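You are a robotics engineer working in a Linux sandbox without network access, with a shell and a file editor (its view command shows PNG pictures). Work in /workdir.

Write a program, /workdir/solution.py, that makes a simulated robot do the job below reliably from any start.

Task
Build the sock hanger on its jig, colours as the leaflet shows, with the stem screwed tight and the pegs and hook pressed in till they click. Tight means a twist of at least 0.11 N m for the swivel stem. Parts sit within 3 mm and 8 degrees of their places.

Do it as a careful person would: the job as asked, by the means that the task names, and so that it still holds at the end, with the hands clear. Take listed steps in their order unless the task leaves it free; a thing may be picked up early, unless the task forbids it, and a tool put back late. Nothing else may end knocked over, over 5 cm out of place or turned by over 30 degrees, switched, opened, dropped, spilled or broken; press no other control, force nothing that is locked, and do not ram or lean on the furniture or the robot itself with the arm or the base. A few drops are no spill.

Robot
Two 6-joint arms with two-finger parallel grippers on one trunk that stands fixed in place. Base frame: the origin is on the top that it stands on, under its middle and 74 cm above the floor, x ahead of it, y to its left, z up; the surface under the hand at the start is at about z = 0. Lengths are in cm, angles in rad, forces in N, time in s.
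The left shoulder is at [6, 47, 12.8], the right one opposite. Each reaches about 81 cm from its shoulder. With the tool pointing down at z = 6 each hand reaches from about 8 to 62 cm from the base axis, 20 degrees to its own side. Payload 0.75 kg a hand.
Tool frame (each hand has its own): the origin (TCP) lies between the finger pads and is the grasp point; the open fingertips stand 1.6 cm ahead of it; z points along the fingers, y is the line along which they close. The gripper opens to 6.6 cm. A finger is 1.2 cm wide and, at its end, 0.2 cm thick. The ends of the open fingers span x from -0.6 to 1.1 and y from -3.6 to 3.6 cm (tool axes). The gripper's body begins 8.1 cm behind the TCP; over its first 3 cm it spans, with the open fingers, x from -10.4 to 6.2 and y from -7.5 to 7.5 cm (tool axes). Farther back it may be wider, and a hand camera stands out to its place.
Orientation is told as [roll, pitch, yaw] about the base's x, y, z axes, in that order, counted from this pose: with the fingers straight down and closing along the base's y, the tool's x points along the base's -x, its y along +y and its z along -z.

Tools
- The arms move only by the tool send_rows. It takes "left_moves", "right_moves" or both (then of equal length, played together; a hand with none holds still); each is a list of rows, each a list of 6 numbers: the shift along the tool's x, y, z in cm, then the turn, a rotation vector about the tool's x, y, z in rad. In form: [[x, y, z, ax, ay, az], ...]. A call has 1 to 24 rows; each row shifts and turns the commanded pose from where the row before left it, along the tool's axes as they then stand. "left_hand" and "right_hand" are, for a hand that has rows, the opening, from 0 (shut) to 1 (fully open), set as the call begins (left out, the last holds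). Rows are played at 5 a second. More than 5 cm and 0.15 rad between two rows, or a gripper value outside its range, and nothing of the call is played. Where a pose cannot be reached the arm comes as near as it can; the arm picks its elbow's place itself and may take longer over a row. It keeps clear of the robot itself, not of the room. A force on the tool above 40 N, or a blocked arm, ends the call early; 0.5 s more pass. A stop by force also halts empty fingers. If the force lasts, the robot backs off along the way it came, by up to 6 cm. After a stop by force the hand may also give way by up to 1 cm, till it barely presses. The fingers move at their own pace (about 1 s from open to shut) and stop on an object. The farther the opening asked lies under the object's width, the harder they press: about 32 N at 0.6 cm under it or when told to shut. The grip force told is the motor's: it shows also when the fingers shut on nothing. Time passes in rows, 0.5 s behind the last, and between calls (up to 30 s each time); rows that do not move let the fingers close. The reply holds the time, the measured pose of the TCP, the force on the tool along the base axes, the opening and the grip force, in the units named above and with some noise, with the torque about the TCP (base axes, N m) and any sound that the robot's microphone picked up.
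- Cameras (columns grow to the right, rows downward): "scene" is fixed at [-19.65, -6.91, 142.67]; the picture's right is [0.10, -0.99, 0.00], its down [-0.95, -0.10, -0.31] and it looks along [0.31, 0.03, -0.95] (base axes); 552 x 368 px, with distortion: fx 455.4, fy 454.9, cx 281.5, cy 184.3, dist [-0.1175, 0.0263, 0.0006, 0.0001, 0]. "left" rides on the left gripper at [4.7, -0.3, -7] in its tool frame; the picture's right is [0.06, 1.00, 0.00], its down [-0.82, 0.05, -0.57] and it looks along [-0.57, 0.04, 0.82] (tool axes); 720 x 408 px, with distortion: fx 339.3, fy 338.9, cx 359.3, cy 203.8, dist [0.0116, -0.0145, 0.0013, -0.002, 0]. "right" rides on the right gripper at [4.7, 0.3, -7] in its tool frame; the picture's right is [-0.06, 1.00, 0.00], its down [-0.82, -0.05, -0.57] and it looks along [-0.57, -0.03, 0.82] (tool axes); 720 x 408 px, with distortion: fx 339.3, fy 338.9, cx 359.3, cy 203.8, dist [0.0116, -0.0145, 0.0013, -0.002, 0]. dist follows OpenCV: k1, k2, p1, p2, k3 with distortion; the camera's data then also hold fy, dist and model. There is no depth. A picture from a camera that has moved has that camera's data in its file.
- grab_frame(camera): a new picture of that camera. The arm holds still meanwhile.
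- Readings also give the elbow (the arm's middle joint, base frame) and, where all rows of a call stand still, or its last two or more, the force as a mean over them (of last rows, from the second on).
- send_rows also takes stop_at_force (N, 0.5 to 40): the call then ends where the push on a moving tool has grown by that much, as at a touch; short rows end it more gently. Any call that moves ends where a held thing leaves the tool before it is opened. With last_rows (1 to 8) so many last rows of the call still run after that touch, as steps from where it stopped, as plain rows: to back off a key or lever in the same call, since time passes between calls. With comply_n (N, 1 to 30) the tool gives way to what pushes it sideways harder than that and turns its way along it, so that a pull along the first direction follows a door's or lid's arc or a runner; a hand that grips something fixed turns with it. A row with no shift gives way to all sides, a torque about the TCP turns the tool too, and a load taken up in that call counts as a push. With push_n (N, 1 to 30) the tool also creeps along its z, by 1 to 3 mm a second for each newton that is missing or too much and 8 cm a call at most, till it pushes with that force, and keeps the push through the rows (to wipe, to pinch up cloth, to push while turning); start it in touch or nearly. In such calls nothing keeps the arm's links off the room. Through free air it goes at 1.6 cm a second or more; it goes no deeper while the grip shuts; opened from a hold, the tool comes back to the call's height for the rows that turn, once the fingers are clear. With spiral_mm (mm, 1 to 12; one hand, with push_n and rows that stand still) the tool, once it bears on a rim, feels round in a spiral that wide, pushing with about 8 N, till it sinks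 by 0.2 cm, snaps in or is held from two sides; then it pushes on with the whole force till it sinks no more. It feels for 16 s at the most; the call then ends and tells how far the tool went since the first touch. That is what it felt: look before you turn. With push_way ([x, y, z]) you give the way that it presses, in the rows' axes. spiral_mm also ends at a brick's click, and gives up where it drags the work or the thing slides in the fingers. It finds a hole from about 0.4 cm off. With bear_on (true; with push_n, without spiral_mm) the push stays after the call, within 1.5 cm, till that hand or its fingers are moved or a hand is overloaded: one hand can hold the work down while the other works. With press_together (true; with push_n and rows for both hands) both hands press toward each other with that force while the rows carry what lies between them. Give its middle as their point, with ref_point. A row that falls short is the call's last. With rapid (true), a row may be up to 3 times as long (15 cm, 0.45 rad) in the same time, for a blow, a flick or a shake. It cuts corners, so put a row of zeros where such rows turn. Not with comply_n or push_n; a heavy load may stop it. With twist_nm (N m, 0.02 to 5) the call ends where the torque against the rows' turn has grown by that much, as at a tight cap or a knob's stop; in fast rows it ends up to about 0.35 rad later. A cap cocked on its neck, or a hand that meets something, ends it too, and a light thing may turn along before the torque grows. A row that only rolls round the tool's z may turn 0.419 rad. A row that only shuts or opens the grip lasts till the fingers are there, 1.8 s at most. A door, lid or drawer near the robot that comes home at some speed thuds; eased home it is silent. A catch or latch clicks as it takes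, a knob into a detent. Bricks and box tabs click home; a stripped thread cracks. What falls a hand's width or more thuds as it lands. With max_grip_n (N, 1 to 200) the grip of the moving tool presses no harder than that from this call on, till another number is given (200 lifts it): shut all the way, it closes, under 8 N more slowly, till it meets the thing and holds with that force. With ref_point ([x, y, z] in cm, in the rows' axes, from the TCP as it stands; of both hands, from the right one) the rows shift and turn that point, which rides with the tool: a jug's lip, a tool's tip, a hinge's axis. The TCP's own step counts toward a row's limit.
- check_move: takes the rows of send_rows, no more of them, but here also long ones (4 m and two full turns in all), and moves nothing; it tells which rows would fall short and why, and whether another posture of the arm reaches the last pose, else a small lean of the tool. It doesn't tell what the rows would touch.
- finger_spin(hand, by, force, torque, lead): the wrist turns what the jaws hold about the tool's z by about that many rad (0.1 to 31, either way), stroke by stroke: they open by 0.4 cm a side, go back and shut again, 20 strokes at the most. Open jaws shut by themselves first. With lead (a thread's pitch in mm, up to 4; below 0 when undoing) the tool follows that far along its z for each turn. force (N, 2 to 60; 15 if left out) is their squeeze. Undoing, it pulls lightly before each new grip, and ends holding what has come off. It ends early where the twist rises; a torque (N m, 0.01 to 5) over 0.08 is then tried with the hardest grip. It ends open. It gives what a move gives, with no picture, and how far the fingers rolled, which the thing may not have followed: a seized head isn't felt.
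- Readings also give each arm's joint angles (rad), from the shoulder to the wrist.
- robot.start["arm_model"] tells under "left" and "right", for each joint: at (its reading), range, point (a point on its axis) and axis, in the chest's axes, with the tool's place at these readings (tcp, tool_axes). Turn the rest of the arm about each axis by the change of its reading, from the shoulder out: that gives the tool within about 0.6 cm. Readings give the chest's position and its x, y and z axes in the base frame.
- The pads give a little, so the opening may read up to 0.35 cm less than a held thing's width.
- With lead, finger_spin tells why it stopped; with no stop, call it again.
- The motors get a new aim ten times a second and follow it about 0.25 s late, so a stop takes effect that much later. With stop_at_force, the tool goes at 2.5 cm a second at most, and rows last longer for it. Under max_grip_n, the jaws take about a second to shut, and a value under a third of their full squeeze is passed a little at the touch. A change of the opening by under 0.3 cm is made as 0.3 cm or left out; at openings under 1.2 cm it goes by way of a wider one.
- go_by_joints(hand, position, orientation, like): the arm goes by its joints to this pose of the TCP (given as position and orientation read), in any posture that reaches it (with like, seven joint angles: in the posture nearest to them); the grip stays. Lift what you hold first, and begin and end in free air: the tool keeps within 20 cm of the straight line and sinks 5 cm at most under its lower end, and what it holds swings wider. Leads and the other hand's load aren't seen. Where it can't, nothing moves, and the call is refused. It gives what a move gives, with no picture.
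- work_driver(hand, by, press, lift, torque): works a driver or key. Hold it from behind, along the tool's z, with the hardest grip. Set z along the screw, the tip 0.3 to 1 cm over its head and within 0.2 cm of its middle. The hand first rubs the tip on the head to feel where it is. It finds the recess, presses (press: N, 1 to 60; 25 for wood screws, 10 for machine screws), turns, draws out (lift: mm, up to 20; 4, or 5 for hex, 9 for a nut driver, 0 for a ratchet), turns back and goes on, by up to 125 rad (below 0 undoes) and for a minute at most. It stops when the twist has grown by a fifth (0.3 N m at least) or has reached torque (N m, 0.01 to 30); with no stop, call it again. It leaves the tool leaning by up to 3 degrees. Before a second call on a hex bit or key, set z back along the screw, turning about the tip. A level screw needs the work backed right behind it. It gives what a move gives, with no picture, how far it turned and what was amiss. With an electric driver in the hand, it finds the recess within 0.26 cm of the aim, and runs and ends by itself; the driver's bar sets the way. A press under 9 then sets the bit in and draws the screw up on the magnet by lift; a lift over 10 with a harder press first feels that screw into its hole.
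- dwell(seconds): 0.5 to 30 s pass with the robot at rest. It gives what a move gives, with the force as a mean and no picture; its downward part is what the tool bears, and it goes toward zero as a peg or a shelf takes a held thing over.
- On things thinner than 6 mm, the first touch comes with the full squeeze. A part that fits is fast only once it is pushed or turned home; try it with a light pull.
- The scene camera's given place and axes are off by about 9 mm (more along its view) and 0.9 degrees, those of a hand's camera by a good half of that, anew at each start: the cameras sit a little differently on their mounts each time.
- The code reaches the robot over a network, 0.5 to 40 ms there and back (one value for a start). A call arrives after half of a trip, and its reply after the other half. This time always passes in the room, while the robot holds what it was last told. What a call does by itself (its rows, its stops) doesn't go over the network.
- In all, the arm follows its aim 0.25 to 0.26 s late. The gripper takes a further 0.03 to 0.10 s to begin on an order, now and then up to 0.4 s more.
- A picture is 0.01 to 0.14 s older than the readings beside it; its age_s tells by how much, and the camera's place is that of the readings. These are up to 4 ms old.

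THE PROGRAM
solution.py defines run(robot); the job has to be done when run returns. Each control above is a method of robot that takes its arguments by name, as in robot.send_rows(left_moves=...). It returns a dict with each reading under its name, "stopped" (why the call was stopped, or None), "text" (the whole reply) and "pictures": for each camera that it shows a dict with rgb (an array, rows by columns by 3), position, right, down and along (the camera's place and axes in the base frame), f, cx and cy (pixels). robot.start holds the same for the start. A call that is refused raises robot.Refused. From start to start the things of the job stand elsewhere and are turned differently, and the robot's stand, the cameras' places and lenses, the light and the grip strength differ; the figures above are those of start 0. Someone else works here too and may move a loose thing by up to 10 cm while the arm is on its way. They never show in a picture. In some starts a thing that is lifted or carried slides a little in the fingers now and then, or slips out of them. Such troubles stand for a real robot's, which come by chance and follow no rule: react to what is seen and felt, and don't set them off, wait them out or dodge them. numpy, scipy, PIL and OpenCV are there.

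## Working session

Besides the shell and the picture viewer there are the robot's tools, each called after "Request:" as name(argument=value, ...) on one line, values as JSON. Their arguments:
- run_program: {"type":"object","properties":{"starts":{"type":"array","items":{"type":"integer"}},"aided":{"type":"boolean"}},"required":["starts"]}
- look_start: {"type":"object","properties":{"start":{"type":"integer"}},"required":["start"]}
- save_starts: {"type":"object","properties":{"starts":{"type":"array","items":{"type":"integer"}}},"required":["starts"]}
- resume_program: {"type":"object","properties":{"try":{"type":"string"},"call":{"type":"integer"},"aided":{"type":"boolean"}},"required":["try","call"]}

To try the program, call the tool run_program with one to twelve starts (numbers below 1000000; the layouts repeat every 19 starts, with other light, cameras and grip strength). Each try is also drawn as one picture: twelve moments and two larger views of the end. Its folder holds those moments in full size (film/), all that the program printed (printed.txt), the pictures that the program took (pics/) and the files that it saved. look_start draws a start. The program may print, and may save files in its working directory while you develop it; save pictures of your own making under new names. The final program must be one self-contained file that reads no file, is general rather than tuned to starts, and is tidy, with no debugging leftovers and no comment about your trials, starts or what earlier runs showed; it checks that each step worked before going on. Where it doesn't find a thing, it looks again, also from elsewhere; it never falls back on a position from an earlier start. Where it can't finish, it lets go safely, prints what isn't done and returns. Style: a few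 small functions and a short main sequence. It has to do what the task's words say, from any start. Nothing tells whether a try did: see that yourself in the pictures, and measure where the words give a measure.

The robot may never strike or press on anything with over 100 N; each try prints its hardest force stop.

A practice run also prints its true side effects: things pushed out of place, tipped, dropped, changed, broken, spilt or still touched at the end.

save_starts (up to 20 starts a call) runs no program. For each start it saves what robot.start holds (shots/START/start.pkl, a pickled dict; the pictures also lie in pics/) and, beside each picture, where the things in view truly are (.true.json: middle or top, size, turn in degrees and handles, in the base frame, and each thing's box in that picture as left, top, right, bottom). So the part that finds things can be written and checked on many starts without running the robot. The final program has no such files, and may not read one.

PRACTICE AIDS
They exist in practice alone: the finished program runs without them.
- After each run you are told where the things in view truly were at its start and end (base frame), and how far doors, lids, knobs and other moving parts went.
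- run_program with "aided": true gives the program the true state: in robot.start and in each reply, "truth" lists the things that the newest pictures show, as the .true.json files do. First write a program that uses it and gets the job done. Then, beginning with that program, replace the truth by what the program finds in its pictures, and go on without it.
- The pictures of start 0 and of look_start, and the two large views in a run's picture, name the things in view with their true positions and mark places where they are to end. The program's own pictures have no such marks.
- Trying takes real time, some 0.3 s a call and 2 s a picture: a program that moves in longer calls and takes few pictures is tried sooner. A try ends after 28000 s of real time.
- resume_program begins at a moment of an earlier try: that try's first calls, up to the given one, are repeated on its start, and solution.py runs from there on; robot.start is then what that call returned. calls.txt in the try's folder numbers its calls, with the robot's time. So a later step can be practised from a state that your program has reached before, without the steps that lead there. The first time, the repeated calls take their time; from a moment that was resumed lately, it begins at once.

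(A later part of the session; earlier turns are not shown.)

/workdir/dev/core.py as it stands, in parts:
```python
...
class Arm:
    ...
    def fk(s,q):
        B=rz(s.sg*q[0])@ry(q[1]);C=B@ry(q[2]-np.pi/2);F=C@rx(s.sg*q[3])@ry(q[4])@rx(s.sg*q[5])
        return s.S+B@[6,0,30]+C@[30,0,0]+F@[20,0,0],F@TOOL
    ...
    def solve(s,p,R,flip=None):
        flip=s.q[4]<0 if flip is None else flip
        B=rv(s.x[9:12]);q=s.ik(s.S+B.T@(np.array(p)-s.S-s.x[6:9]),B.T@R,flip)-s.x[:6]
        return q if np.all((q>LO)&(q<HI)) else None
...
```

View /workdir/tmp/a.png

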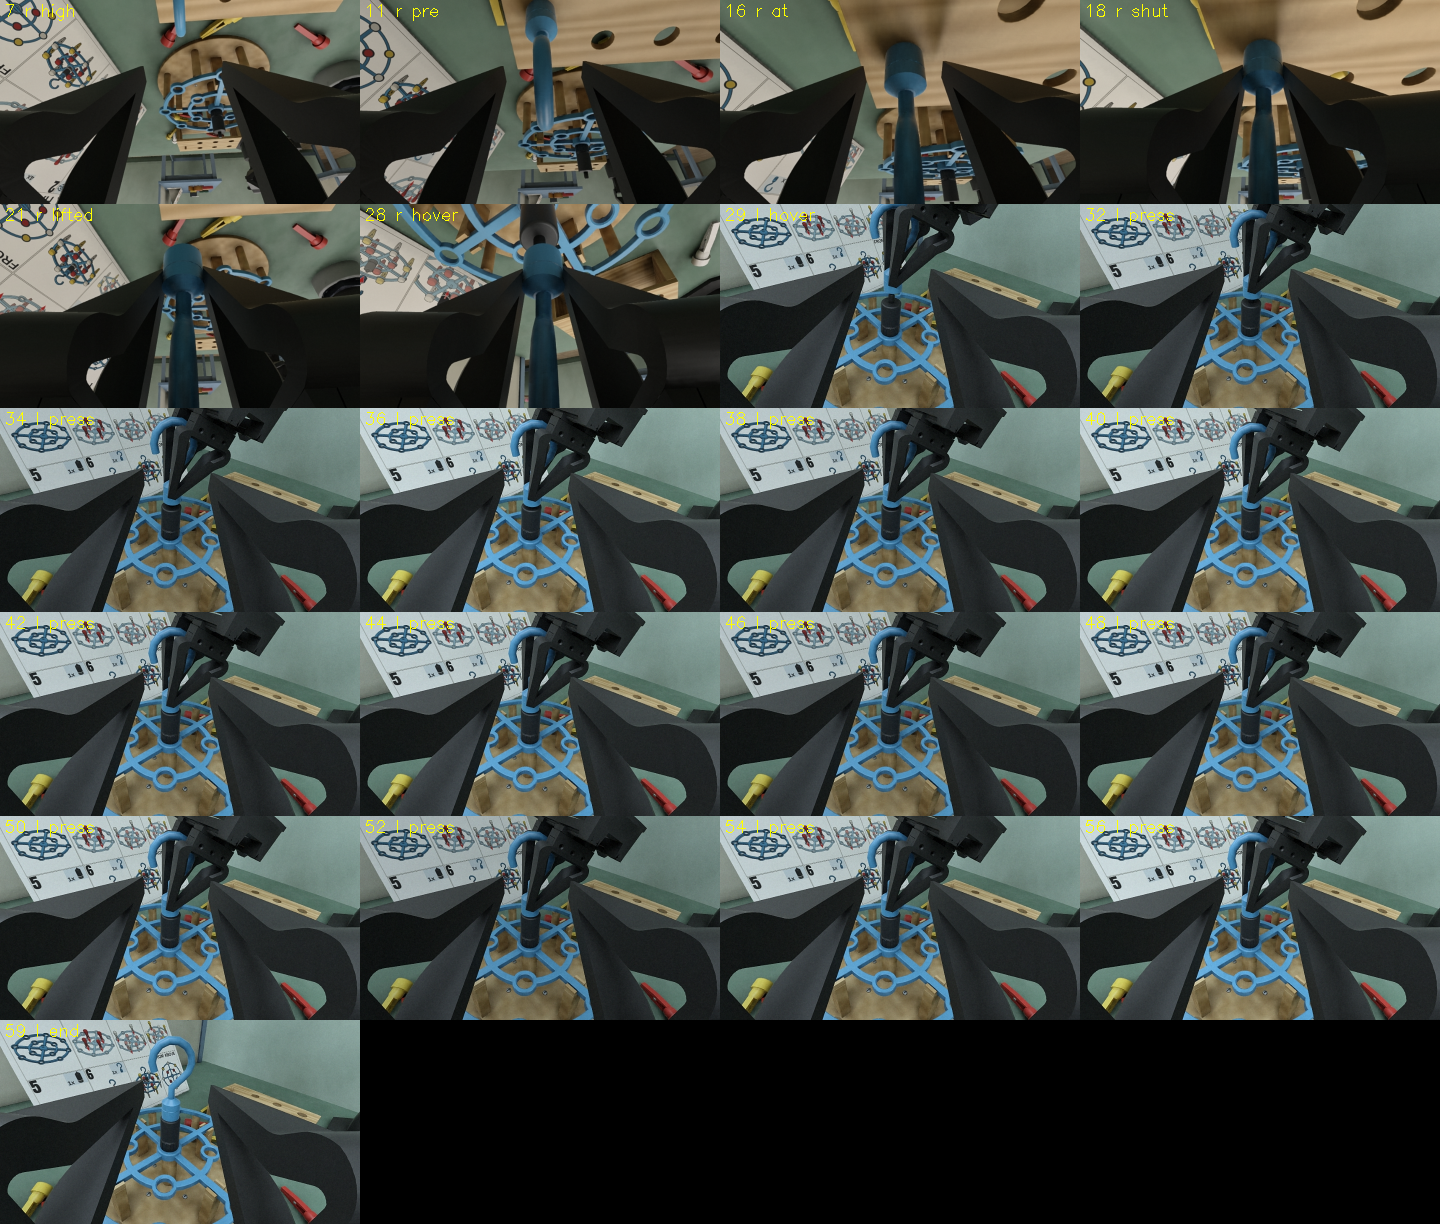

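```bash
cd /workdir
cat dev/e2.py; python3 - <<'E'
import json,glob
for s in range(19):
    o={}
    for f in glob.glob(f'/workdir/shots/{s}/pics/*.true.json'):
        t=json.load(open(f))
        for e in (t if isinstance(t,list) else t['things']):
            if e['name'] in('leaflet','hanger ring','peg stand','swivel hook','swivel stem'): o[(e['name'],e['centre'][1]>0 if e['name']=='peg stand' else 0)]=(e['centre'][:2],e['yaw'])
    print(s,*[f"{k[0][-5:]}{v}" for k,v in sorted(o.items())])
E
ls runs/003_start0/pics | head -30
```

```text
def run(robot):
    log=[];L=Arm(robot,'left',log);Rr=Arm(robot,'right',log)
    rng=np.random.default_rng(1)
    ring=np.array([t['centre'] for t in robot.start['truth'] if t['name']=='hanger ring'][0])
    park={'left':[28,40,30],'right':[28,-40,30]}
    for A in (L,Rr): A.go(park[A.side],rot_of([0,0,0]))
    for A in (L,Rr):
        n=0
        while n<22:
            cam=ring+[rng.uniform(-14,10),-SG[A.side]*rng.uniform(-6,18),rng.uniform(15,28)]
            yaw=rng.uniform(-np.pi,np.pi)
            up=np.array([np.cos(yaw),np.sin(yaw),0])
            p,R=look_at(A.side,cam,ring-up*rng.uniform(2,7),up)
            q=ik(A.side,p,R)
            if not ok(q,.08) or p[2]<18 or R[2,2]>-0.6 or q[4]<0.4: continue
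            if (p+R@[-10.4,0,-9])[0]>ring[0]+24 or (p+R@[-10.4,0,-9])[2]<19: continue
            q0=ik(A.side,A.p,A.R)
            if min(fk(A.side,q0+(q-q0)*t)[0][2] for t in np.linspace(0,1,12))<18 or max(fk(A.side,q0+(q-q0)*t)[0][0] for t in np.linspace(0,1,12))>ring[0]+17: continue
            A.go(p,R,hold=2);A.snap('ring');n+=1
        A.line(A.p+[0,0,3])
        A.go(park[A.side],rot_of([0,0,0]))
    pickle.dump(log,open('log.pkl','wb'))
0  ring([31.0, 0.0], -90.0) stand([29.5, -27.0], -90.0)  hook([37.8, -27.0], -90.0)  stem([38.7, 28.0], -88.0)
1  ring([36.0, -5.0], -90.0) stand([34.7, -35.3], -83.0) stand([24.0, 21.0], -86.0)  hook([42.9, -34.4], -83.0)  stem([32.2, 21.6], -86.0)
2  ring([36.0, 5.0], -90.0) stand([34.5, -22.0], -90.0) stand([34.5, 32.0], -90.0)  hook([42.8, -22.0], -90.0)
3  ring([36.0, 5.0], -90.0) stand([37.0, -26.3], -90.0)  hook([45.3, -26.3], -90.0)  stem([42.8, 32.0], -90.0)
4  ring([36.0, 5.0], -90.0) stand([34.5, -22.0], -90.0)  hook([42.8, -22.0], -90.0)  stem([48.7, 35.5], -72.0)
5  ring([36.0, -5.0], -90.0) stand([34.5, -32.0], -90.0)  hook([42.8, -32.0], -90.0)  stem([41.4, 23.2], -102.0)
6  ring([31.0, 0.0], -90.0) stand([31.1, -25.5], -79.0)  hook([39.3, -23.9], -79.0)  stem([41.1, 25.3], -81.0)
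7  ring([31.0, 0.0], -90.0) stand([33.9, -25.3], -93.0) stand([29.5, 27.0], -90.0)  hook([42.2, -25.8], -93.0)  stem([37.8, 27.0], -90.0)
8  ring([36.0, 5.0], -90.0) stand([45.6, -17.2], -85.0)  hook([53.9, -16.5], -85.0)  stem([42.8, 32.0], -90.0)
9  ring([36.0, -5.0], -90.0) stand([35.4, -35.7], -95.0)  hook([43.7, -36.4], -95.0)  stem([41.3, 23.4], -89.0)
10  ring([31.0, 0.0], -90.0) stand([29.5, -27.0], -90.0)  hook([37.8, -27.0], -90.0)  stem([42.9, 23.4], -95.0)
11  ring([36.0, 5.0], -90.0) aflet([60.6, 4.0], -90.0) stand([34.5, -22.0], -90.0) stand([31.2, 32.8], -94.0)  hook([42.8, -22.0], -90.0)  stem([39.5, 32.2], -94.0)
12  ring([36.0, -5.0], -90.0) stand([34.5, -32.0], -90.0) stand([41.3, 25.4], -96.0)  hook([42.8, -32.0], -90.0)  stem([49.6, 24.5], -96.0)
13  ring([36.0, 5.0], -90.0) stand([36.1, -25.6], -105.0)  hook([44.2, -27.7], -105.0)  stem([42.8, 32.0], -90.0)
14  ring([36.0, 5.0], -90.0) stand([31.6, -21.0], -88.0)  hook([39.9, -20.7], -88.0)  stem([42.8, 32.0], -90.0)
15  ring([36.0, -5.0], -90.0) stand([34.5, -32.0], -90.0)  hook([42.8, -32.0], -90.0)  stem([49.8, 23.9], -73.0)
16  ring([36.0, 5.0], -90.0) stand([44.3, -24.6], -98.0) stand([39.8, 35.8], -102.0)  hook([52.6, -25.7], -98.0)  stem([47.9, 34.2], -102.0)
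17  ring([36.0, 5.0], -90.0) stand([29.4, -21.1], -90.0)  hook([37.7, -21.1], -90.0)  stem([42.8, 32.0], -90.0)
18  ring([36.0, -5.0], -90.0) stand([34.5, -32.0], -90.0) stand([34.3, 19.1], -94.0)  stem([42.6, 18.5], -94.0)
000_left.json
000_left.png
000_right.json
000_right.png
000_scene.json
000_scene.png
003_left.json
003_left.png
005_left.json
005_left.png
008_left.json
008_left.png
010_left.json
010_left.png
012_left.json
012_left.png
015_left.json
015_left.png
017_left.json
017_left.png
019_left.json
019_left.png
022_left.json
022_left.png
024_left.json
024_left.png
028_left.json
028_left.png
030_left.json
030_left.png
```

```bash
cd /workdir; python3 - <<'E'
import cv2,numpy as np,glob
fs=sorted(glob.glob('runs/003_start0/pics/*.png'));print(len(fs),[f.split('/')[-1][:-4] for f in fs])
ims=[cv2.resize(cv2.imread(f),(288,163),interpolation=cv2.INTER_AREA) for f in fs]
for im,f in zip(ims,fs): cv2.putText(im,f.split('/')[-1][:5],(3,14),0,.5,(0,255,255),1)
while len(ims)%5: ims.append(ims[0]*0)
cv2.imwrite('tmp/a.png',np.vstack([np.hstack(ims[k:k+5]) for k in range(0,len(ims),5)]))
E
```

```text
18 ['000_left', '000_right', '000_scene', '003_left', '005_left', '008_left', '010_left', '012_left', '015_left', '017_left', '019_left', '022_left', '024_left', '028_left', '030_left', '032_right', '035_right', '036_scene']
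```

View /workdir/tmp/a.png

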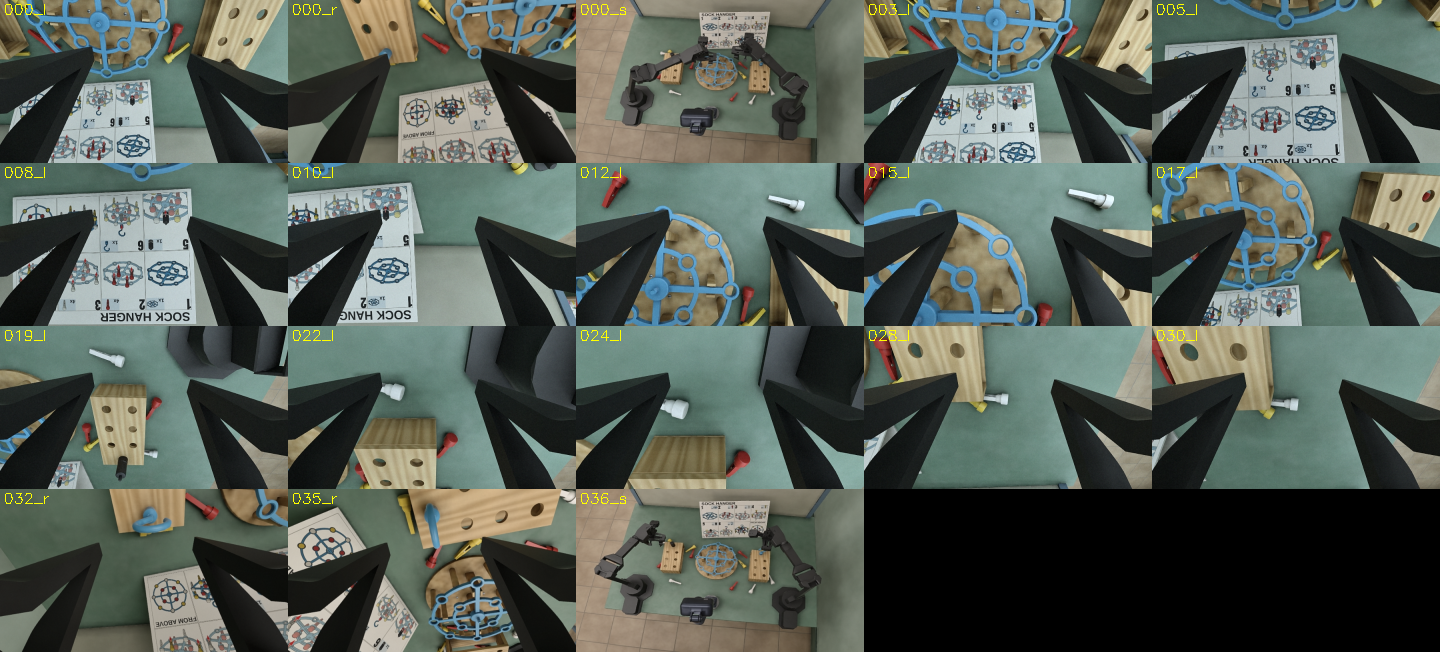

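```bash
cd /workdir; df -h . | tail -1; python3 - <<'E'
import pickle,numpy as np,sys
sys.path.insert(0,'dev')
from core import *
class Rb: pass
for s in range(19):
    r=Rb();r.start=pickle.load(open(f'shots/{s}/start.pkl','rb'));o=[]
    for side in('left','right'):
        A=Arm(r,side,np.zeros(18));j=np.array(r.start[side+'_joint angles'])[[0,1,3,4,5,6]]
        o+=[np.abs(A.q-j).max().round(4),np.array(r.start['arm_model'][side]['point'][1])]
    print(s,*o,r.start['chest position'],r.start['pictures']['scene']['position'])
# stiffness from logs
X=[];Y=[]
for run in ('011','015','016','020','010'):
    for e in pickle.load(open(f'runs/{run}_start0/log.pkl','rb')):
        if e['kind']!='move' or e['r']['stopped'] or np.abs(e['aim']-e['q']).max()>.1 or not np.any(e['aim']-e['q']): continue
        A=Arm(r,e['side'],np.zeros(18));q=e['q'];p,R=A.fk(q);J=[]
        for k in range(6):
            d=np.zeros(6);d[k]=1e-5;p2,R2=A.fk(q+d);J.append(np.r_[(p2-p)/100,Rot.from_matrix(R2@R.T).as_rotvec()]/1e-5)
        w=np.r_[e['r'][e['side']+'_wrist_force'],e['r'][e['side']+'_ft_torque']]
        X.append(-np.array(J)@w);Y.append(e['aim']-q)
X=np.array(X);Y=np.array(Y)
for k in range(6):
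    a=np.polyfit(X[:,k],Y[:,k],1);print(k,'rad/Nm %.4f off %.4f'%tuple(a),'res',np.std(Y[:,k]-np.polyval(a,X[:,k])).round(4),'range',X[:,k].min().round(2),X[:,k].max().round(2))
E
```

```text
/dev/vda        252G  2.0G   80G   3% /
0 0.0018 [ 6. 47.  0.] 0.0033 [  6. -47.   0.] [-0.0, -0.0, 12.79] [-19.65  -6.91 142.67]
1 0.0037 [ 6. 47.  0.] 0.0024 [  6. -47.   0.] [0.01, 0.01, 12.77] [  4.3  -30.32 107.75]
2 0.0012 [ 6. 47.  0.] 0.0041 [  6. -47.   0.] [-0.0, -0.01, 12.8] [ 14.61  -4.14 112.52]
3 0.0033 [ 6. 47.  0.] 0.0026 [  6. -47.   0.] [0.01, -0.01, 12.8] [ -0.63 -21.75 149.22]
4 0.0024 [ 6. 47.  0.] 0.0029 [  6. -47.   0.] [0.0, -0.02, 12.79] [ 17.01  20.36 110.51]
5 0.0014 [ 6. 47.  0.] 0.0023 [  6. -47.   0.] [0.01, -0.0, 12.79] [ 12.14  15.81 116.76]
6 0.002 [ 6. 47.  0.] 0.0027 [  6. -47.   0.] [0.01, -0.02, 12.79] [  0.45  22.67 108.53]
7 0.0028 [ 6. 47.  0.] 0.0017 [  6. -47.   0.] [-0.02, -0.0, 12.8] [ 10.61  31.67 108.93]
8 0.003 [ 6. 47.  0.] 0.0017 [  6. -47.   0.] [0.0, 0.0, 12.81] [  9.4    2.01 111.61]
9 0.0036 [ 6. 47.  0.] 0.002 [  6. -47.   0.] [0.02, -0.0, 12.79] [ -1.22 -33.79 142.96]
10 0.0007 [ 6. 47.  0.] 0.0029 [  6. -47.   0.] [0.0, -0.0, 12.81] [ -1.32 -31.2  144.3 ]
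11 0.0017 [ 6. 47.  0.] 0.0026 [  6. -47.   0.] [-0.01, -0.0, 12.79] [-62.17 153.83 154.83]
12 0.0015 [ 6. 47.  0.] 0.0023 [  6. -47.   0.] [-0.01, 0.01, 12.82] [  5.43 -27.84 108.91]
13 0.0019 [ 6. 47.  0.] 0.005 [  6. -47.   0.] [0.01, -0.01, 12.81] [  6.36 -18.05 114.27]
14 0.0026 [ 6. 47.  0.] 0.002 [  6. -47.   0.] [-0.02, 0.02, 12.81] [ 12.96  -0.15 113.7 ]
15 0.0027 [ 6. 47.  0.] 0.0013 [  6. -47.   0.] [-0.01, 0.0, 12.81] [ -7.39   2.24 110.2 ]
16 0.0024 [ 6. 47.  0.] 0.0026 [  6. -47.   0.] [-0.0, -0.01, 12.79] [ -4.9   -5.91 152.12]
17 0.002 [ 6. 47.  0.] 0.0027 [  6. -47.   0.] [-0.01, 0.0, 12.78] [ 18.47 -27.54 110.3 ]
18 0.0018 [ 6. 47.  0.] 0.0031 [  6. -47.   0.] [-0.02, -0.0, 12.8] [ -1.31  14.15 141.9 ]
0 rad/Nm 0.0029 off -0.0001 res 0.0039 range -0.68 0.7
1 rad/Nm 0.0032 off -0.0004 res 0.0094 range -1.27 15.2
2 rad/Nm 0.0061 off -0.0028 res 0.0082 range -2.33 7.13
3 rad/Nm 0.0098 off -0.0020 res 0.0081 range -0.35 0.24
4 rad/Nm 0.0054 off -0.0031 res 0.0102 range -2.67 2.05
5 rad/Nm 0.0329 off -0.0001 res 0.0079 range -0.11 0.08
```

```bash
cd /workdir; python3 - <<'E'
import pickle,numpy as np,sys
sys.path.insert(0,'dev')
from core import *
class Rb: pass
r=Rb();r.start=pickle.load(open(f'shots/0/start.pkl','rb'))
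X=[];Y=[];D=[]
for run in ('011','016','010'):
    for e in pickle.load(open(f'runs/{run}_start0/log.pkl','rb')):
        if e['kind']!='move' or e['side']!='left': continue
        if e['r']['stopped'] or 'strokes' in e['r']: break
        if abs(e['q'][4])<.3: continue
        A=Arm(r,e['side'],np.zeros(18));q=e['q'];p,R=A.fk(q);J=[]
        for k in range(6):
            d=np.zeros(6);d[k]=1e-5;p2,R2=A.fk(q+d);J.append(np.r_[(p2-p)/100,Rot.from_matrix(R2@R.T).as_rotvec()]/1e-5)
        w=np.r_[e['r'][e['side']+'_wrist_force'],e['r'][e['side']+'_ft_torque']]
        X.append(-np.array(J)@w);Y.append(e['aim']-q);D.append(q-np.array(e['r']['left_joint angles'])[[0,1,3,4,5,6]])
X=np.array(X);Y=np.array(Y);print(np.std(D,0)*1000,len(X))
for k in range(6):
    a=np.polyfit(X[:,k],Y[:,k],1);print(k,'rad/Nm %.4f off %.4f'%tuple(a),'res',np.std(Y[:,k]-np.polyval(a,X[:,k])).round(4),'range',X[:,k].min().round(2),X[:,k].max().round(2))
log=pickle.load(open(f'runs/011_start0/log.pkl','rb'))
for e in log[41:61]:
    if e['kind']=='move': print(e['r']['left_position'],e['r']['left_orientation'],e['r']['left_joint angles'],(1000*(e['aim']-e['q'])).round())
import os;print(sorted(os.listdir('runs/011_start0/pics'))[:12]);print(log[9]['r']['pictures']['left'].keys(),log[9]['r']['pictures']['left']['position'],log[9]['r']['pictures']['left']['right'])
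E
```

```text
[0.81 0.92 1.19 1.33 1.48 1.48] 82
0 rad/Nm 0.0031 off -0.0005 res 0.0043 range -0.46 0.7
1 rad/Nm 0.0032 off 0.0021 res 0.0086 range -1.25 15.2
2 rad/Nm 0.0056 off -0.0039 res 0.0059 range -2.33 7.13
3 rad/Nm 0.0018 off 0.0001 res 0.0063 range -0.3 0.24
4 rad/Nm 0.0042 off 0.0003 res 0.0079 range -2.13 2.05
5 rad/Nm 0.0629 off -0.0013 res 0.0067 range -0.08 0.08
[26.72, 4.52, 13.36] [-0.068, 0.044, -0.583] [1.084, 0.421, 0.0, 1.3, 0.082, 1.428, 0.489] [ 1. -1.  2.  3.  1.  0.]
[26.77, 4.42, 13.21] [-0.07, 0.038, -0.583] [1.084, 0.421, 0.0, 1.304, 0.082, 1.419, 0.489] [ 0.  1.  7.  4. -0.  0.]
[26.74, 4.47, 12.93] [-0.07, 0.038, -0.581] [1.084, 0.421, 0.0, 1.314, 0.082, 1.407, 0.489] [ 0.  4.  6.  4. -2. -1.]
[26.77, 4.41, 12.69] [-0.073, 0.033, -0.581] [1.084, 0.422, 0.0, 1.321, 0.082, 1.395, 0.489] [ 0.  8.  6.  4. -0. -0.]
[26.74, 4.42, 12.23] [-0.072, 0.035, -0.58] [1.084, 0.424, 0.0, 1.332, 0.082, 1.382, 0.489] [-0.  7.  5.  4. -1. -1.]
[26.78, 4.38, 11.86] [-0.073, 0.033, -0.58] [1.084, 0.428, 0.0, 1.339, 0.082, 1.37, 0.489] [0. 7. 6. 4. 1. 1.]
[26.78, 4.37, 11.86] [-0.075, 0.032, -0.58] [1.084, 0.426, 0.0, 1.342, 0.082, 1.365, 0.489] [ 1. 11. 13.  2. -9.  1.]
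[26.79, 4.33, 11.86] [-0.077, 0.026, -0.58] [1.084, 0.424, 0.0, 1.346, 0.082, 1.36, 0.489] [  0.  18.  16.   3. -12.   1.]
[26.8, 4.24, 11.87] [-0.082, 0.02, -0.577] [1.084, 0.421, 0.0, 1.351, 0.084, 1.349, 0.489] [  0.  24.  20.   2. -14.  -1.]
[26.82, 4.19, 11.88] [-0.085, 0.014, -0.578] [1.084, 0.417, 0.0, 1.356, 0.084, 1.34, 0.489] [ -0.  31.  23.   2. -18.   0.]
[26.81, 4.19, 11.87] [-0.087, 0.009, -0.578] [1.084, 0.414, 0.0, 1.363, 0.084, 1.332, 0.489] [ -1.  38.  24.   3. -21.   0.]
[26.8, 4.18, 11.87] [-0.089, 0.007, -0.576] [1.084, 0.412, 0.0, 1.367, 0.084, 1.328, 0.489] [ -0.  44.  29.   2. -28.  -1.]
[26.79, 4.18, 11.87] [-0.091, 0.003, -0.577] [1.084, 0.408, 0.0, 1.37, 0.084, 1.323, 0.487] [ -1.  51.  31.   2. -33.  -0.]
[26.63, 4.63, 16.66] [-0.058, 0.065, -0.593] [1.084, 0.422, 0.0, 1.187, 0.082, 1.562, 0.489] [ -0. -19.  -7.   3.   4.  -0.]
['000_left.json', '000_left.png', '000_right.json', '000_right.png', '000_scene.json', '000_scene.png', '012_left.json', '012_left.png', '018_left.json', '018_left.png', '020_left.json', '020_left.png']
dict_keys(['position', 'right', 'down', 'along', 'f', 'cx', 'cy', 'fy', 'dist', 'model', 'age_s', 'rgb']) [13.44 23.99 14.4 ] [-0.99  0.13  0.08]
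```

```bash
mkdir -p /workdir/src && cd /workdir && cat > src/a_base.py <<'E'
"""Builds the sock hanger on its jig: twelve pegs as the leaflet shows, then the stem, then the hook.

Lengths are in cm and angles in rad. A pose is a 4 x 4 matrix; most helpers also take stacks of poses.
"""
from collections import namedtuple
from functools import cached_property
from itertools import product

import cv2
import numpy as np
from numpy.linalg import inv, norm
from scipy.optimize import least_squares
from scipy.spatial.transform import Rotation


class Trouble(Exception):
    """A step did not go as planned."""


# ---------------------------------------------------------------- poses and solids

X, Y, Z = range(3)
UP = np.array([0.0, 0.0, 1.0])
Solid = namedtuple("Solid", "pose half radius pad")  # a box, widened by a radius round its z axis


def unit(v):
    return v / norm(v, axis=-1, keepdims=True)


def shift(*xyz):
    offset = np.stack(np.broadcast_arrays(*xyz), -1) if len(xyz) == 3 else np.asarray(xyz[0])
    pose = np.tile(np.eye(4), offset.shape[:-1] + (1, 1))
    pose[..., :3, 3] = offset
    return pose


def turn(axis, angle):
    pose = np.tile(np.eye(4), np.shape(angle) + (1, 1))
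    i, j = (axis + 1) % 3, (axis + 2) % 3
    pose[..., i, i] = pose[..., j, j] = np.cos(angle)
    pose[..., j, i], pose[..., i, j] = np.sin(angle), -np.sin(angle)
    return pose


def from_row(row):
    """The pose for a shift followed by a rotation vector."""
    pose = shift(row[..., :3])
    pose[..., :3, :3] = Rotation.from_rotvec(row[..., 3:]).as_matrix()
    return pose


def to_row(pose):
    return np.concatenate([at(pose), Rotation.from_matrix(pose[..., :3, :3]).as_rotvec()], -1)


def at(pose):
    return pose[..., :3, 3]


def carry(pose, points):
    return points @ pose[..., :3, :3].swapaxes(-1, -2) + pose[..., None, :3, 3]


def grid(*axes):
    """All combinations of the given values, one array for each axis."""
    return np.array(list(product(*axes)), float).T


def gaps(points, solid):
    """How far each point lies outside a solid's padding."""
    beyond = np.abs(carry(inv(solid.pose), points)) - solid.half
    out = np.maximum(beyond, 0)
    side = np.hypot(out[:, 0], out[:, 1]) + np.minimum(beyond[:, :2].max(1), 0) - solid.radius
    inside = np.minimum(np.maximum(side, beyond[:, 2]), 0)
    return np.hypot(np.maximum(side, 0), out[:, 2]) + inside - solid.pad


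def clearance(balls, solids, most=3.0):
    """The least gap to any solid, for each set of balls (rows of x, y, z, radius)."""
    flat = balls.reshape(-1, 4)
    gap = np.full(len(flat), most)
    for solid in solids:
        reach = np.abs(solid.pose[:3, :3]) @ np.add(solid.half, [solid.radius, solid.radius, 0])
        reach, middle = reach + solid.pad + most, at(solid.pose)
        near = np.flatnonzero(flat[:, Z] - flat[:, 3] < middle[Z] + reach[Z])
        for axis in (Y, X):
            near = near[np.abs(flat[near, axis] - middle[axis]) - flat[near, 3] < reach[axis]]
        gap[near] = np.minimum(gap[near], gaps(flat[near, :3], solid) - flat[near, 3])
    return gap.reshape(balls.shape[:-1]).min(-1)


def skin(sections, step, radius):
    """Balls over the surface of a block given by its cross-sections (z, x0, x1, y0, y1)."""
    def spaced(a, b):
        return np.linspace(a, b, int(np.max(np.abs(np.subtract(b, a))) / step) + 2)
    levels = np.vstack([spaced(a, b)[:-1] for a, b in zip(sections, sections[1:])] + [sections[-1]])
    return np.array([(x, y, z, radius) for z, x0, x1, y0, y1 in levels
                     for x in spaced(x0, x1) for y in spaced(y0, y1)
                     if x in (x0, x1) or y in (y0, y1) or z == levels[0][0]])


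def carry_balls(pose, balls):
    points = carry(pose, balls[:, :3])
    return np.concatenate([points, np.broadcast_to(balls[:, 3:], points.shape[:-1] + (1,))], -1)


# ---------------------------------------------------------------- the arms

OPEN = 6.6
TIP = 1.6  # the fingertips' place along the tool's z
FINGER = skin([(TIP, -.45, .85, 0, .25), (-3.8, -2.5, 3.3, 0, 2.25), (-5, -1.8, 2.6, 0, 2.4),
               (-7.5, -1.5, 2.3, 0, 2.4)], 1.3, 0.05)
PALM = np.vstack([skin([(-7.5, -1.3, 2.3, -7.5, 7.5), (-9.8, -1.3, 2.3, -7.5, 7.5)], 1.9, 0.2),
                  skin([(-7.2, 2.3, 6.3, -1.1, 1.1), (-9.6, 2.3, 6.3, -1.1, 1.1)], 1.4, 0.1),
                  skin([(-9.7, -10.2, 2, -3.3, 3.3), (-13.7, -11.6, 2, -3.3, 3.3)], 2.3, 0.5),
                  [(0, 0, z, 3.6) for z in (-15, -18, -21)]])
FOREARM = np.array([(x, 0, 0, 3.8) for x in range(0, 30, 3)], float)
LOWEST = np.array([-2.9, -1.7, 0.45, -2.95, -1.7, -2.97])
HIGHEST = np.array([2.9, 1.15, 2.95, 2.95, 2.12, 2.97])
FRICTION_LAG = np.array([3.5, 6, 6, 3, 3, 4]) * 1e-3  # how far a moving joint trails its aim
GIVE = np.array([3, 3, 5, 12, 15, 30]) * 1e-5  # rad for each N cm on a joint
TRANSIT_ROOM = 2.0


class Arm:
    """One arm: its kinematics, corrected by calibration, and its moves."""

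    def __init__(self, robot, side):
        self.robot, self.side = robot, side
        self.sign = 1 if side == "left" else -1
        self.shoulder = np.add(robot.start["arm_model"][side]["point"][1], [0, 0, 12.8])
        self.errors = np.zeros(18)  # of the joints' zeros, the shoulder's pose and the camera's pose
        self.load = None  # the part in the fingers, and its pose in the tool's frame
        self.read(robot.start)
        self.aim, self.way = self.q, np.zeros(6)

    def links(self, q):
        """Poses of the upper arm, the forearm and the tool for joint angles free of error."""
        q = np.moveaxis(q, -1, 0)
        upper = shift(self.shoulder) @ turn(Z, -self.sign * q[0]) @ turn(Y, q[1])
        fore = upper @ shift(6, 0, 30) @ turn(Y, q[2] - np.pi / 2)
        wrist = turn(X, -self.sign * q[3]) @ turn(Y, q[4]) @ turn(X, -self.sign * q[5])
        return upper, fore, fore @ shift(30, 0, 0) @ wrist @ shift(20, 0, 0) @ turn(Y, np.pi / 2)

    def footing(self):
        return shift(self.shoulder) @ from_row(self.errors[6:12]) @ shift(-self.shoulder)

    def tool(self, q=None):
        """Where the tool truly is at these readings of the joints."""
        return self.footing() @ self.links((self.q if q is None else q) + self.errors[:6])[2]

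    def joints(self, pose, bend):
        """Readings that put the tool at a pose, the wrist bent down (1) or up (-1); NaN if out of reach."""
        pose = inv(self.footing()) @ pose
        x, y, z = np.moveaxis(at(pose) - 20 * pose[..., :3, Z] - self.shoulder, -1, 0)
        out, upper, kink = np.hypot(x, y), np.hypot(6, 30), np.arctan2(6, 30)
        span = np.hypot(out, z)
        with np.errstate(invalid="ignore"):
            lift = np.pi / 2 - np.arctan2(z, out) - np.arccos((span ** 2 + 36) / (2 * upper * span)) - kink
            elbow = np.pi - np.arccos((1836 - span ** 2) / (60 * upper)) + kink
        swing = np.arctan2(y, x)
        w = turn(Y, np.pi / 2 - lift - elbow) @ turn(Z, -swing) @ pose @ turn(Y, -np.pi / 2)
        q = np.stack([-self.sign * swing, lift, elbow,
                      -self.sign * np.arctan2(bend * w[..., 1, 0], -bend * w[..., 2, 0]),
                      bend * np.arccos(np.clip(w[..., 0, 0], -1, 1)),
                      -self.sign * np.arctan2(bend * w[..., 0, 1], bend * w[..., 0, 2])], -1)
        q = q - self.errors[:6]
        return np.where(((q > LOWEST) & (q < HIGHEST)).all(-1, keepdims=True), q, np.nan)

    def jacobian(self, q):
        poses = self.links(q + np.vstack([np.zeros(6), 1e-5 * np.eye(6)]))[2]
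        return to_row(inv(poses[0]) @ poses[1:]).T / 1e-5

    def balls(self, q, width, loaded=True):
        """The forearm, the hand and what it holds, as balls."""
        _, fore, tool = (self.footing() @ link for link in self.links(q + self.errors[:6]))
        finger = FINGER + [0, width / 2, 0, 0]
        hand = [finger, finger * [1, -1, 1, 1], PALM]
        if self.load and loaded:
            hand.append(carry_balls(self.load[1], self.load[0].kind.balls))
        return np.concatenate([carry_balls(tool, np.vstack(hand)), carry_balls(fore, FOREARM)], -2)

    def solids(self, q=None):
        """The arm as an obstacle for the other one."""
        upper, fore, tool = self.links((self.q if q is None else q) + self.errors[:6])
        return [Solid(upper @ shift(3, 0, 15), (6, 4, 19), 0, 3),
                Solid(fore @ shift(15, 0, 0), (18, 4, 4), 0, 3),
                Solid(tool @ shift(.4, 0, -3), (3, 4.5, 4.6), 0, 2),
                Solid(tool @ shift(2.5, 0, -8.6), (3.8, 7.5, 1.3), 0, 2.5),
                Solid(tool @ shift(-4, 0, -12), (7.5, 3.3, 2.3), 0, 2.5),
                Solid(tool @ shift(0, 0, -18), (0, 0, 5), 3.6, 2.5)]

    def read(self, reply):
        """Takes in a reply; the joints' coarse readings are sharpened by that of the tool's pose."""
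        self.reply, self.width = reply, reply[self.side + "_width"]
        roll, pitch, yaw = reply[self.side + "_orientation"]
        told = shift(reply[self.side + "_position"]) @ turn(Z, yaw) @ turn(Y, pitch) @ turn(X, roll)
        q = np.delete(reply[self.side + "_joint angles"], 2)
        weights = np.array([.1, .1, .1, 1, 1, 1])
        slope = weights[:, None] * self.jacobian(q)
        miss = weights * to_row(inv(self.links(q)[2]) @ told @ turn(Y, np.pi))
        self.q = q + np.linalg.solve(slope.T @ slope + np.eye(6), slope.T @ miss)

    def play(self, aims, width=None, **options):
        """Sends the motors through a list of aims. Returns whether a click was heard."""
        poses = self.links(np.vstack([self.aim, aims]))[2]
        rows = np.round(to_row(inv(poses[:-1]) @ poses[1:]), 7).tolist()
        if width is not None:
            options[self.side + "_hand"] = min(width / OPEN, 1.0)
        self.clicked = False
        for first in range(0, len(rows), 24):
            self.read(self.robot.send_rows(**{self.side + "_moves": rows[first:first + 24]}, **options))
            self.clicked |= any(word in self.reply["text"] for word in ("snap", "click"))
            if self.reply["stopped"]:
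                self.aim, self.way = self.q, np.zeros(6)
                raise Trouble(self.reply["stopped"])
        self.aim = aims[-1]
        return self.clicked

    def spaced(self, corners, fine=1):
        """Joint angles through the corners, near enough to each other to be played as rows."""
        path = []
        for a, b in zip(corners, corners[1:]):
            poses = self.links(np.linspace(a, b, 9))[2]
            steps = to_row(inv(poses[:-1]) @ poses[1:])
            count = 8 * max(norm(steps[:, :3], axis=1).max() / 4, norm(steps[:, 3:], axis=1).max() / .12)
            path.extend(np.linspace(a, b, int(max(count, np.abs(b - a).max() / .15) * fine) + 2)[1:])
        return np.array(path)

    def follow(self, path, **options):
        """Moves the joints along a path, aiming ahead of each by as much as it trails."""
        lag = np.clip(self.aim - self.q - FRICTION_LAG * self.way, -.02, .02)
        aims = []
        for before, q in zip([self.q, *path], path):
            self.way = np.clip(self.way + (q - before) / .002, -1, 1)
            aims.append(q + lag + FRICTION_LAG * self.way)
        return self.play(self.spaced([self.aim, *aims, aims[-1]]), **options)

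    def line(self, goal, step):
        """Joint angles along the straight line from the tool's pose to another."""
        start = self.tool()
        move = to_row(inv(start) @ goal)
        count = int(max(norm(move[:3]) / step, norm(move[3:]) / .08)) + 1
        poses = start @ from_row(np.linspace(0, 1, count + 1)[1:, None] * move)
        path = self.joints(poses, np.sign(self.q[4] + self.errors[4]))
        if not (np.abs(np.diff([self.q, *path], axis=0)) < .7).all():
            raise Trouble("the arm cannot follow the line")
        return path

    def slide(self, goal, step=1.5, **options):
        return self.follow(self.line(goal, step), **options)

    def settle(self, goal, within, tries=5):
        """Corrects the tool's place till it is near enough to the goal."""
        for _ in range(tries):
            if norm(at(self.tool()) - at(goal)) < within:
                return
            self.slide(goal, 0.15)

    def grip(self, width, **options):
        self.play([self.aim] * 2, width, **options)

    def route(self, goal, solids, width):
        """Corners of a free path to the goal: straight if it can be, else by ever wider detours."""
        chance = np.random.default_rng(0)
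        ends = clearance(self.balls(np.array([self.q, goal]), width), solids)
        for attempt in range(400):
            size = min(0.15 + attempt / 60, 1.5)
            detour = chance.normal([0, -.35, -.15, 0, 0, 0], [.25, .2, .3, .3, .4, .5], (2, 6)) * size
            along = np.sort(chance.uniform(-.5, 1.5, (2, 1)), 0).clip(0, 1)
            vias = (self.q + along * (goal - self.q) + detour).clip(LOWEST, HIGHEST)
            corners = [self.q, *vias[:(attempt > 0) + (attempt > 10)], goal]
            path = self.spaced(corners, fine=2)
            gone = np.cumsum(norm(np.diff([self.q, *path], axis=0), axis=1)) * 4
            need = np.minimum(np.minimum(ends[0] + gone, ends[1] + gone[-1] - gone) - .3, TRANSIT_ROOM)
            if all((clearance(self.balls(path[k::3], width), solids) >= need[k::3]).all()
                   for k in range(min(3, len(path)))):
                return corners
        raise Trouble("no free way for the %s arm" % self.side)

    def travel(self, goal, solids, width=None):
        for _ in range(3):
            corners = self.route(goal, solids, max(self.width, width or 0))
            self.follow(self.spaced(corners), width=width)
            if np.abs(self.q - goal).max() < 0.3:
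                return
        raise Trouble("the %s arm did not arrive" % self.side)
E
cat > dev/t_ring.py <<'E'
import sys,pickle,time;sys.path.insert(0,'src')
from a_base import *
np.set_printoptions(linewidth=200,suppress=True,precision=3)
class Rb: pass
r=Rb();r.start=pickle.load(open('shots/0/start.pkl','rb'))
for side in('left','right'):
    A=Arm(r,side);print(A.q,r.start[side+'_joint angles'],at(A.tool()),r.start[side+'_position']);print(A.joints(A.tool(),1)-A.q, A.joints(A.tool(),-1))
    A.errors=np.random.randn(18)*.01;q=np.array([.5,.2,1.3,.4,-.6,1.]);print(A.joints(A.tool(q),-1)-q)
print(len(FINGER),len(PALM));t=time.time();b=A.balls(np.tile(A.q,(500,1)),3);print(b.shape,time.time()-t)
D=pickle.load(open('tmp/ringfits.pkl','rb'));print(type(D),len(D),D[0].keys() if isinstance(D[0],dict) else D[0])
E
python3 dev/t_ring.py; sed -n 1,14p dev/errfit.py
```

```text
[1.063 0.393 0.838 0.002 1.932 1.057] [1.063, 0.394, 0.0, 0.838, 0.002, 1.932, 1.058] [27.809  7.768 28.199] [27.81, 7.77, 28.2]
[ 0.  0. -0.  0.  0.  0.] [nan nan nan nan nan nan]
[ 0. -0. -0.  0.  0. -0.]
[0.888 0.224 1.09  0.    1.848 0.884] [0.888, 0.225, 0.0, 1.089, 0.0, 1.847, 0.883] [ 31.938 -15.075  28.324] [31.93, -15.08, 28.32]
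[ 0. -0. -0.  0.  0.  0.] [nan nan nan nan nan nan]
[-0. -0.  0. -0. -0. -0.]
92 166
(500, 360, 4) 0.009137868881225586
<class 'list'> 132 dict_keys(['s', 'side', 'pic', 'c', 'R', 'ring', 'inf', 'c0', 'R0', 'q', 'qprev', 'p', 'Rt', 'qcmd', 'F'])
import sys; sys.path.insert(0,'dev')
from vis0 import *
np.set_printoptions(linewidth=200,suppress=True,precision=2)
data=pickle.load(open('tmp/ringfits.pkl','rb'))
def torques(side,q):
    p,R,O,A=fk(side,q,True)
    ms=[(0.8,1,O[1]+(O[2]-O[1])*.7),(0.75,2,O[2]+(O[3]-O[2])*.62),(0.12,4,O[4]+R[:,2]*5),(0.65,5,p-R[:,2]*10.5-R[:,0]*1.5)]
    return np.array([sum(A[j]@np.cross((x-O[j])/100,[0,0,-9.81*m]) for m,k,x in ms if k>=j) for j in range(6)])
def rows(d):
    p,R,O,A=fk(d['side'],d['q'],True);c=d['c0'];ref=c+d['R0'][:,2]*20
    # error as a twist at ref
    dR=d['R']@d['R0'].T;w=Rot.from_matrix(dR).as_rotvec();v=d['c']+d['ring']+dR@(ref-c)-ref
    J=np.array([np.r_[np.cross(a,ref-o),a] for o,a in zip(O,A)]).T
    cam=np.array([np.r_[R[:,k],0,0,0] for k in range(3)]+[np.r_[np.cross(R[:,k],ref-c),R[:,k]] for k in range(3)]).T
```

```bash
cd /workdir; python3 - <<'E'
import cv2,numpy as np,pickle
np.set_printoptions(linewidth=200,suppress=True,precision=2)
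ims=[];H=[]
for s in range(19):
    st=pickle.load(open(f'shots/{s}/start.pkl','rb'))
    for cam in('left','right','scene'):
        rgb=st['pictures'][cam]['rgb']
        ims.append(cv2.resize(rgb[:,:,::-1],(180,102),interpolation=cv2.INTER_AREA))
while len(ims)%9: ims.append(ims[0]*0)
cv2.imwrite('tmp/a.png',np.vstack([np.hstack(ims[k:k+9]) for k in range(0,len(ims),9)]))
E
```

```text
(no output)
```

View /workdir/tmp/a.png

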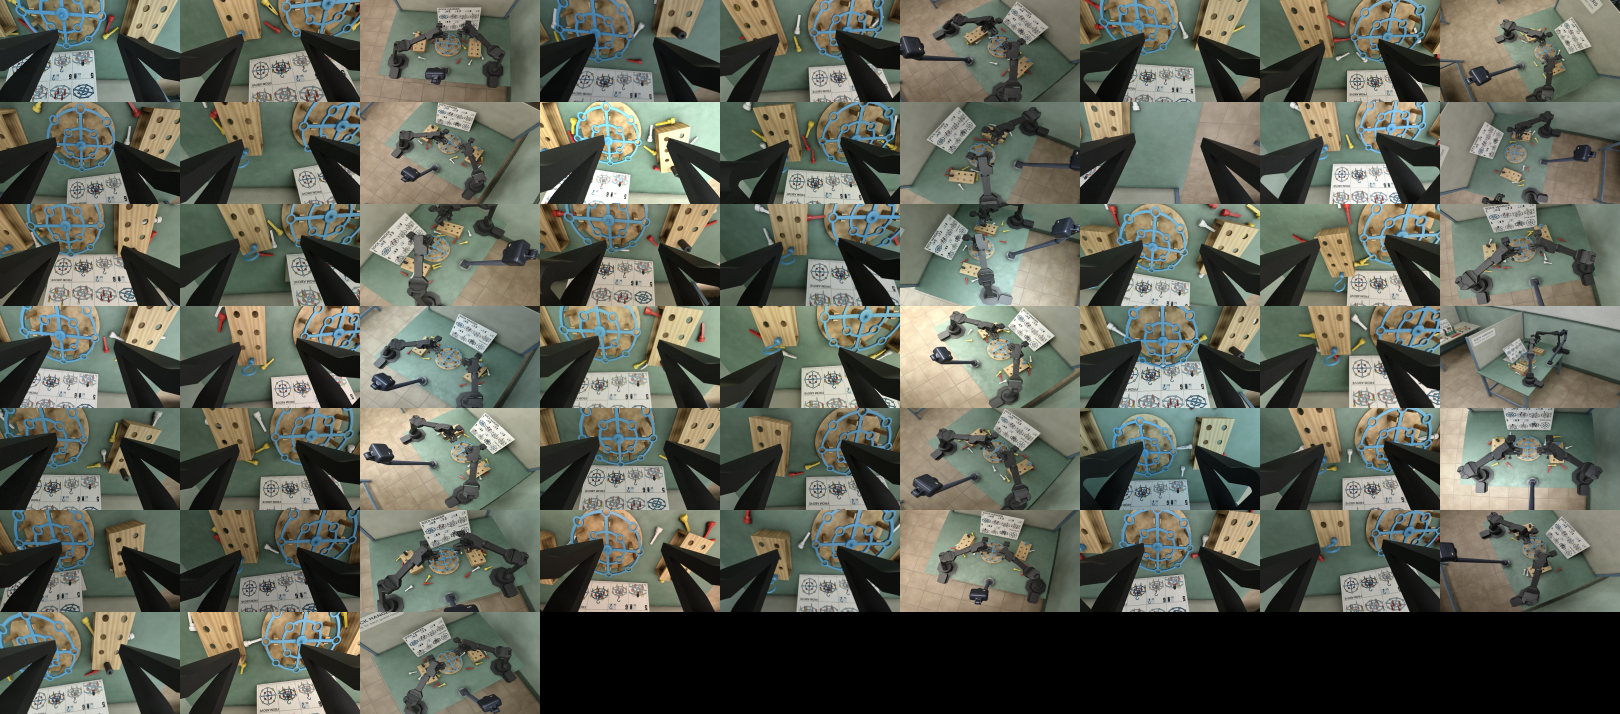

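```bash
cd /workdir; cat > dev/hist.py <<'E'
import cv2,numpy as np,pickle
def plot(rgb,ref=None,size=300):
    f=cv2.GaussianBlur(rgb,(0,0),.8).astype(np.float32)+4;u=np.log(f[...,0]/f[...,1]);v=np.log(f[...,2]/f[...,1]);m=f.max(-1)>45
    if ref is not None: u=u-ref[0];v=v-ref[1]
    i=np.clip(((u[m]+1)/2.4*size).astype(int),0,size-1);j=np.clip(((0.7-v[m])/2.4*size).astype(int),0,size-1)
    n=np.zeros((size,size));c=np.zeros((size,size,3));np.add.at(n,(j,i),1);np.add.at(c,(j,i),rgb[m])
    im=np.where(n[...,None]>2,c/np.maximum(n,1)[...,None],0).astype(np.uint8)[:,:,::-1].copy()
    for t in np.arange(-1,1.5,.5): cv2.line(im,(int((t+1)/2.4*size),0),(int((t+1)/2.4*size),size),(60,60,60) if t else (120,120,120));cv2.line(im,(0,int((.7-t+.5)/2.4*size)),(size,int((.7-t+.5)/2.4*size)),(60,60,60) if t!=.5 else (120,120,120))
    return im
if __name__=='__main__':
    rows=[]
    for s,cam in((4,'left'),(14,'left'),(16,'left'),(10,'left'),(1,'left'),(3,'right')):
        rgb=pickle.load(open(f'shots/{s}/start.pkl','rb'))['pictures'][cam]['rgb']
        rows.append(np.hstack([cv2.resize(rgb[:,:,::-1],(530,300),interpolation=cv2.INTER_AREA),plot(rgb)]))
    cv2.imwrite('tmp/a.png',np.vstack([np.hstack(rows[k:k+2]) for k in (0,2,4)]))
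E
python3 dev/hist.py
```

```text
(no output)
```

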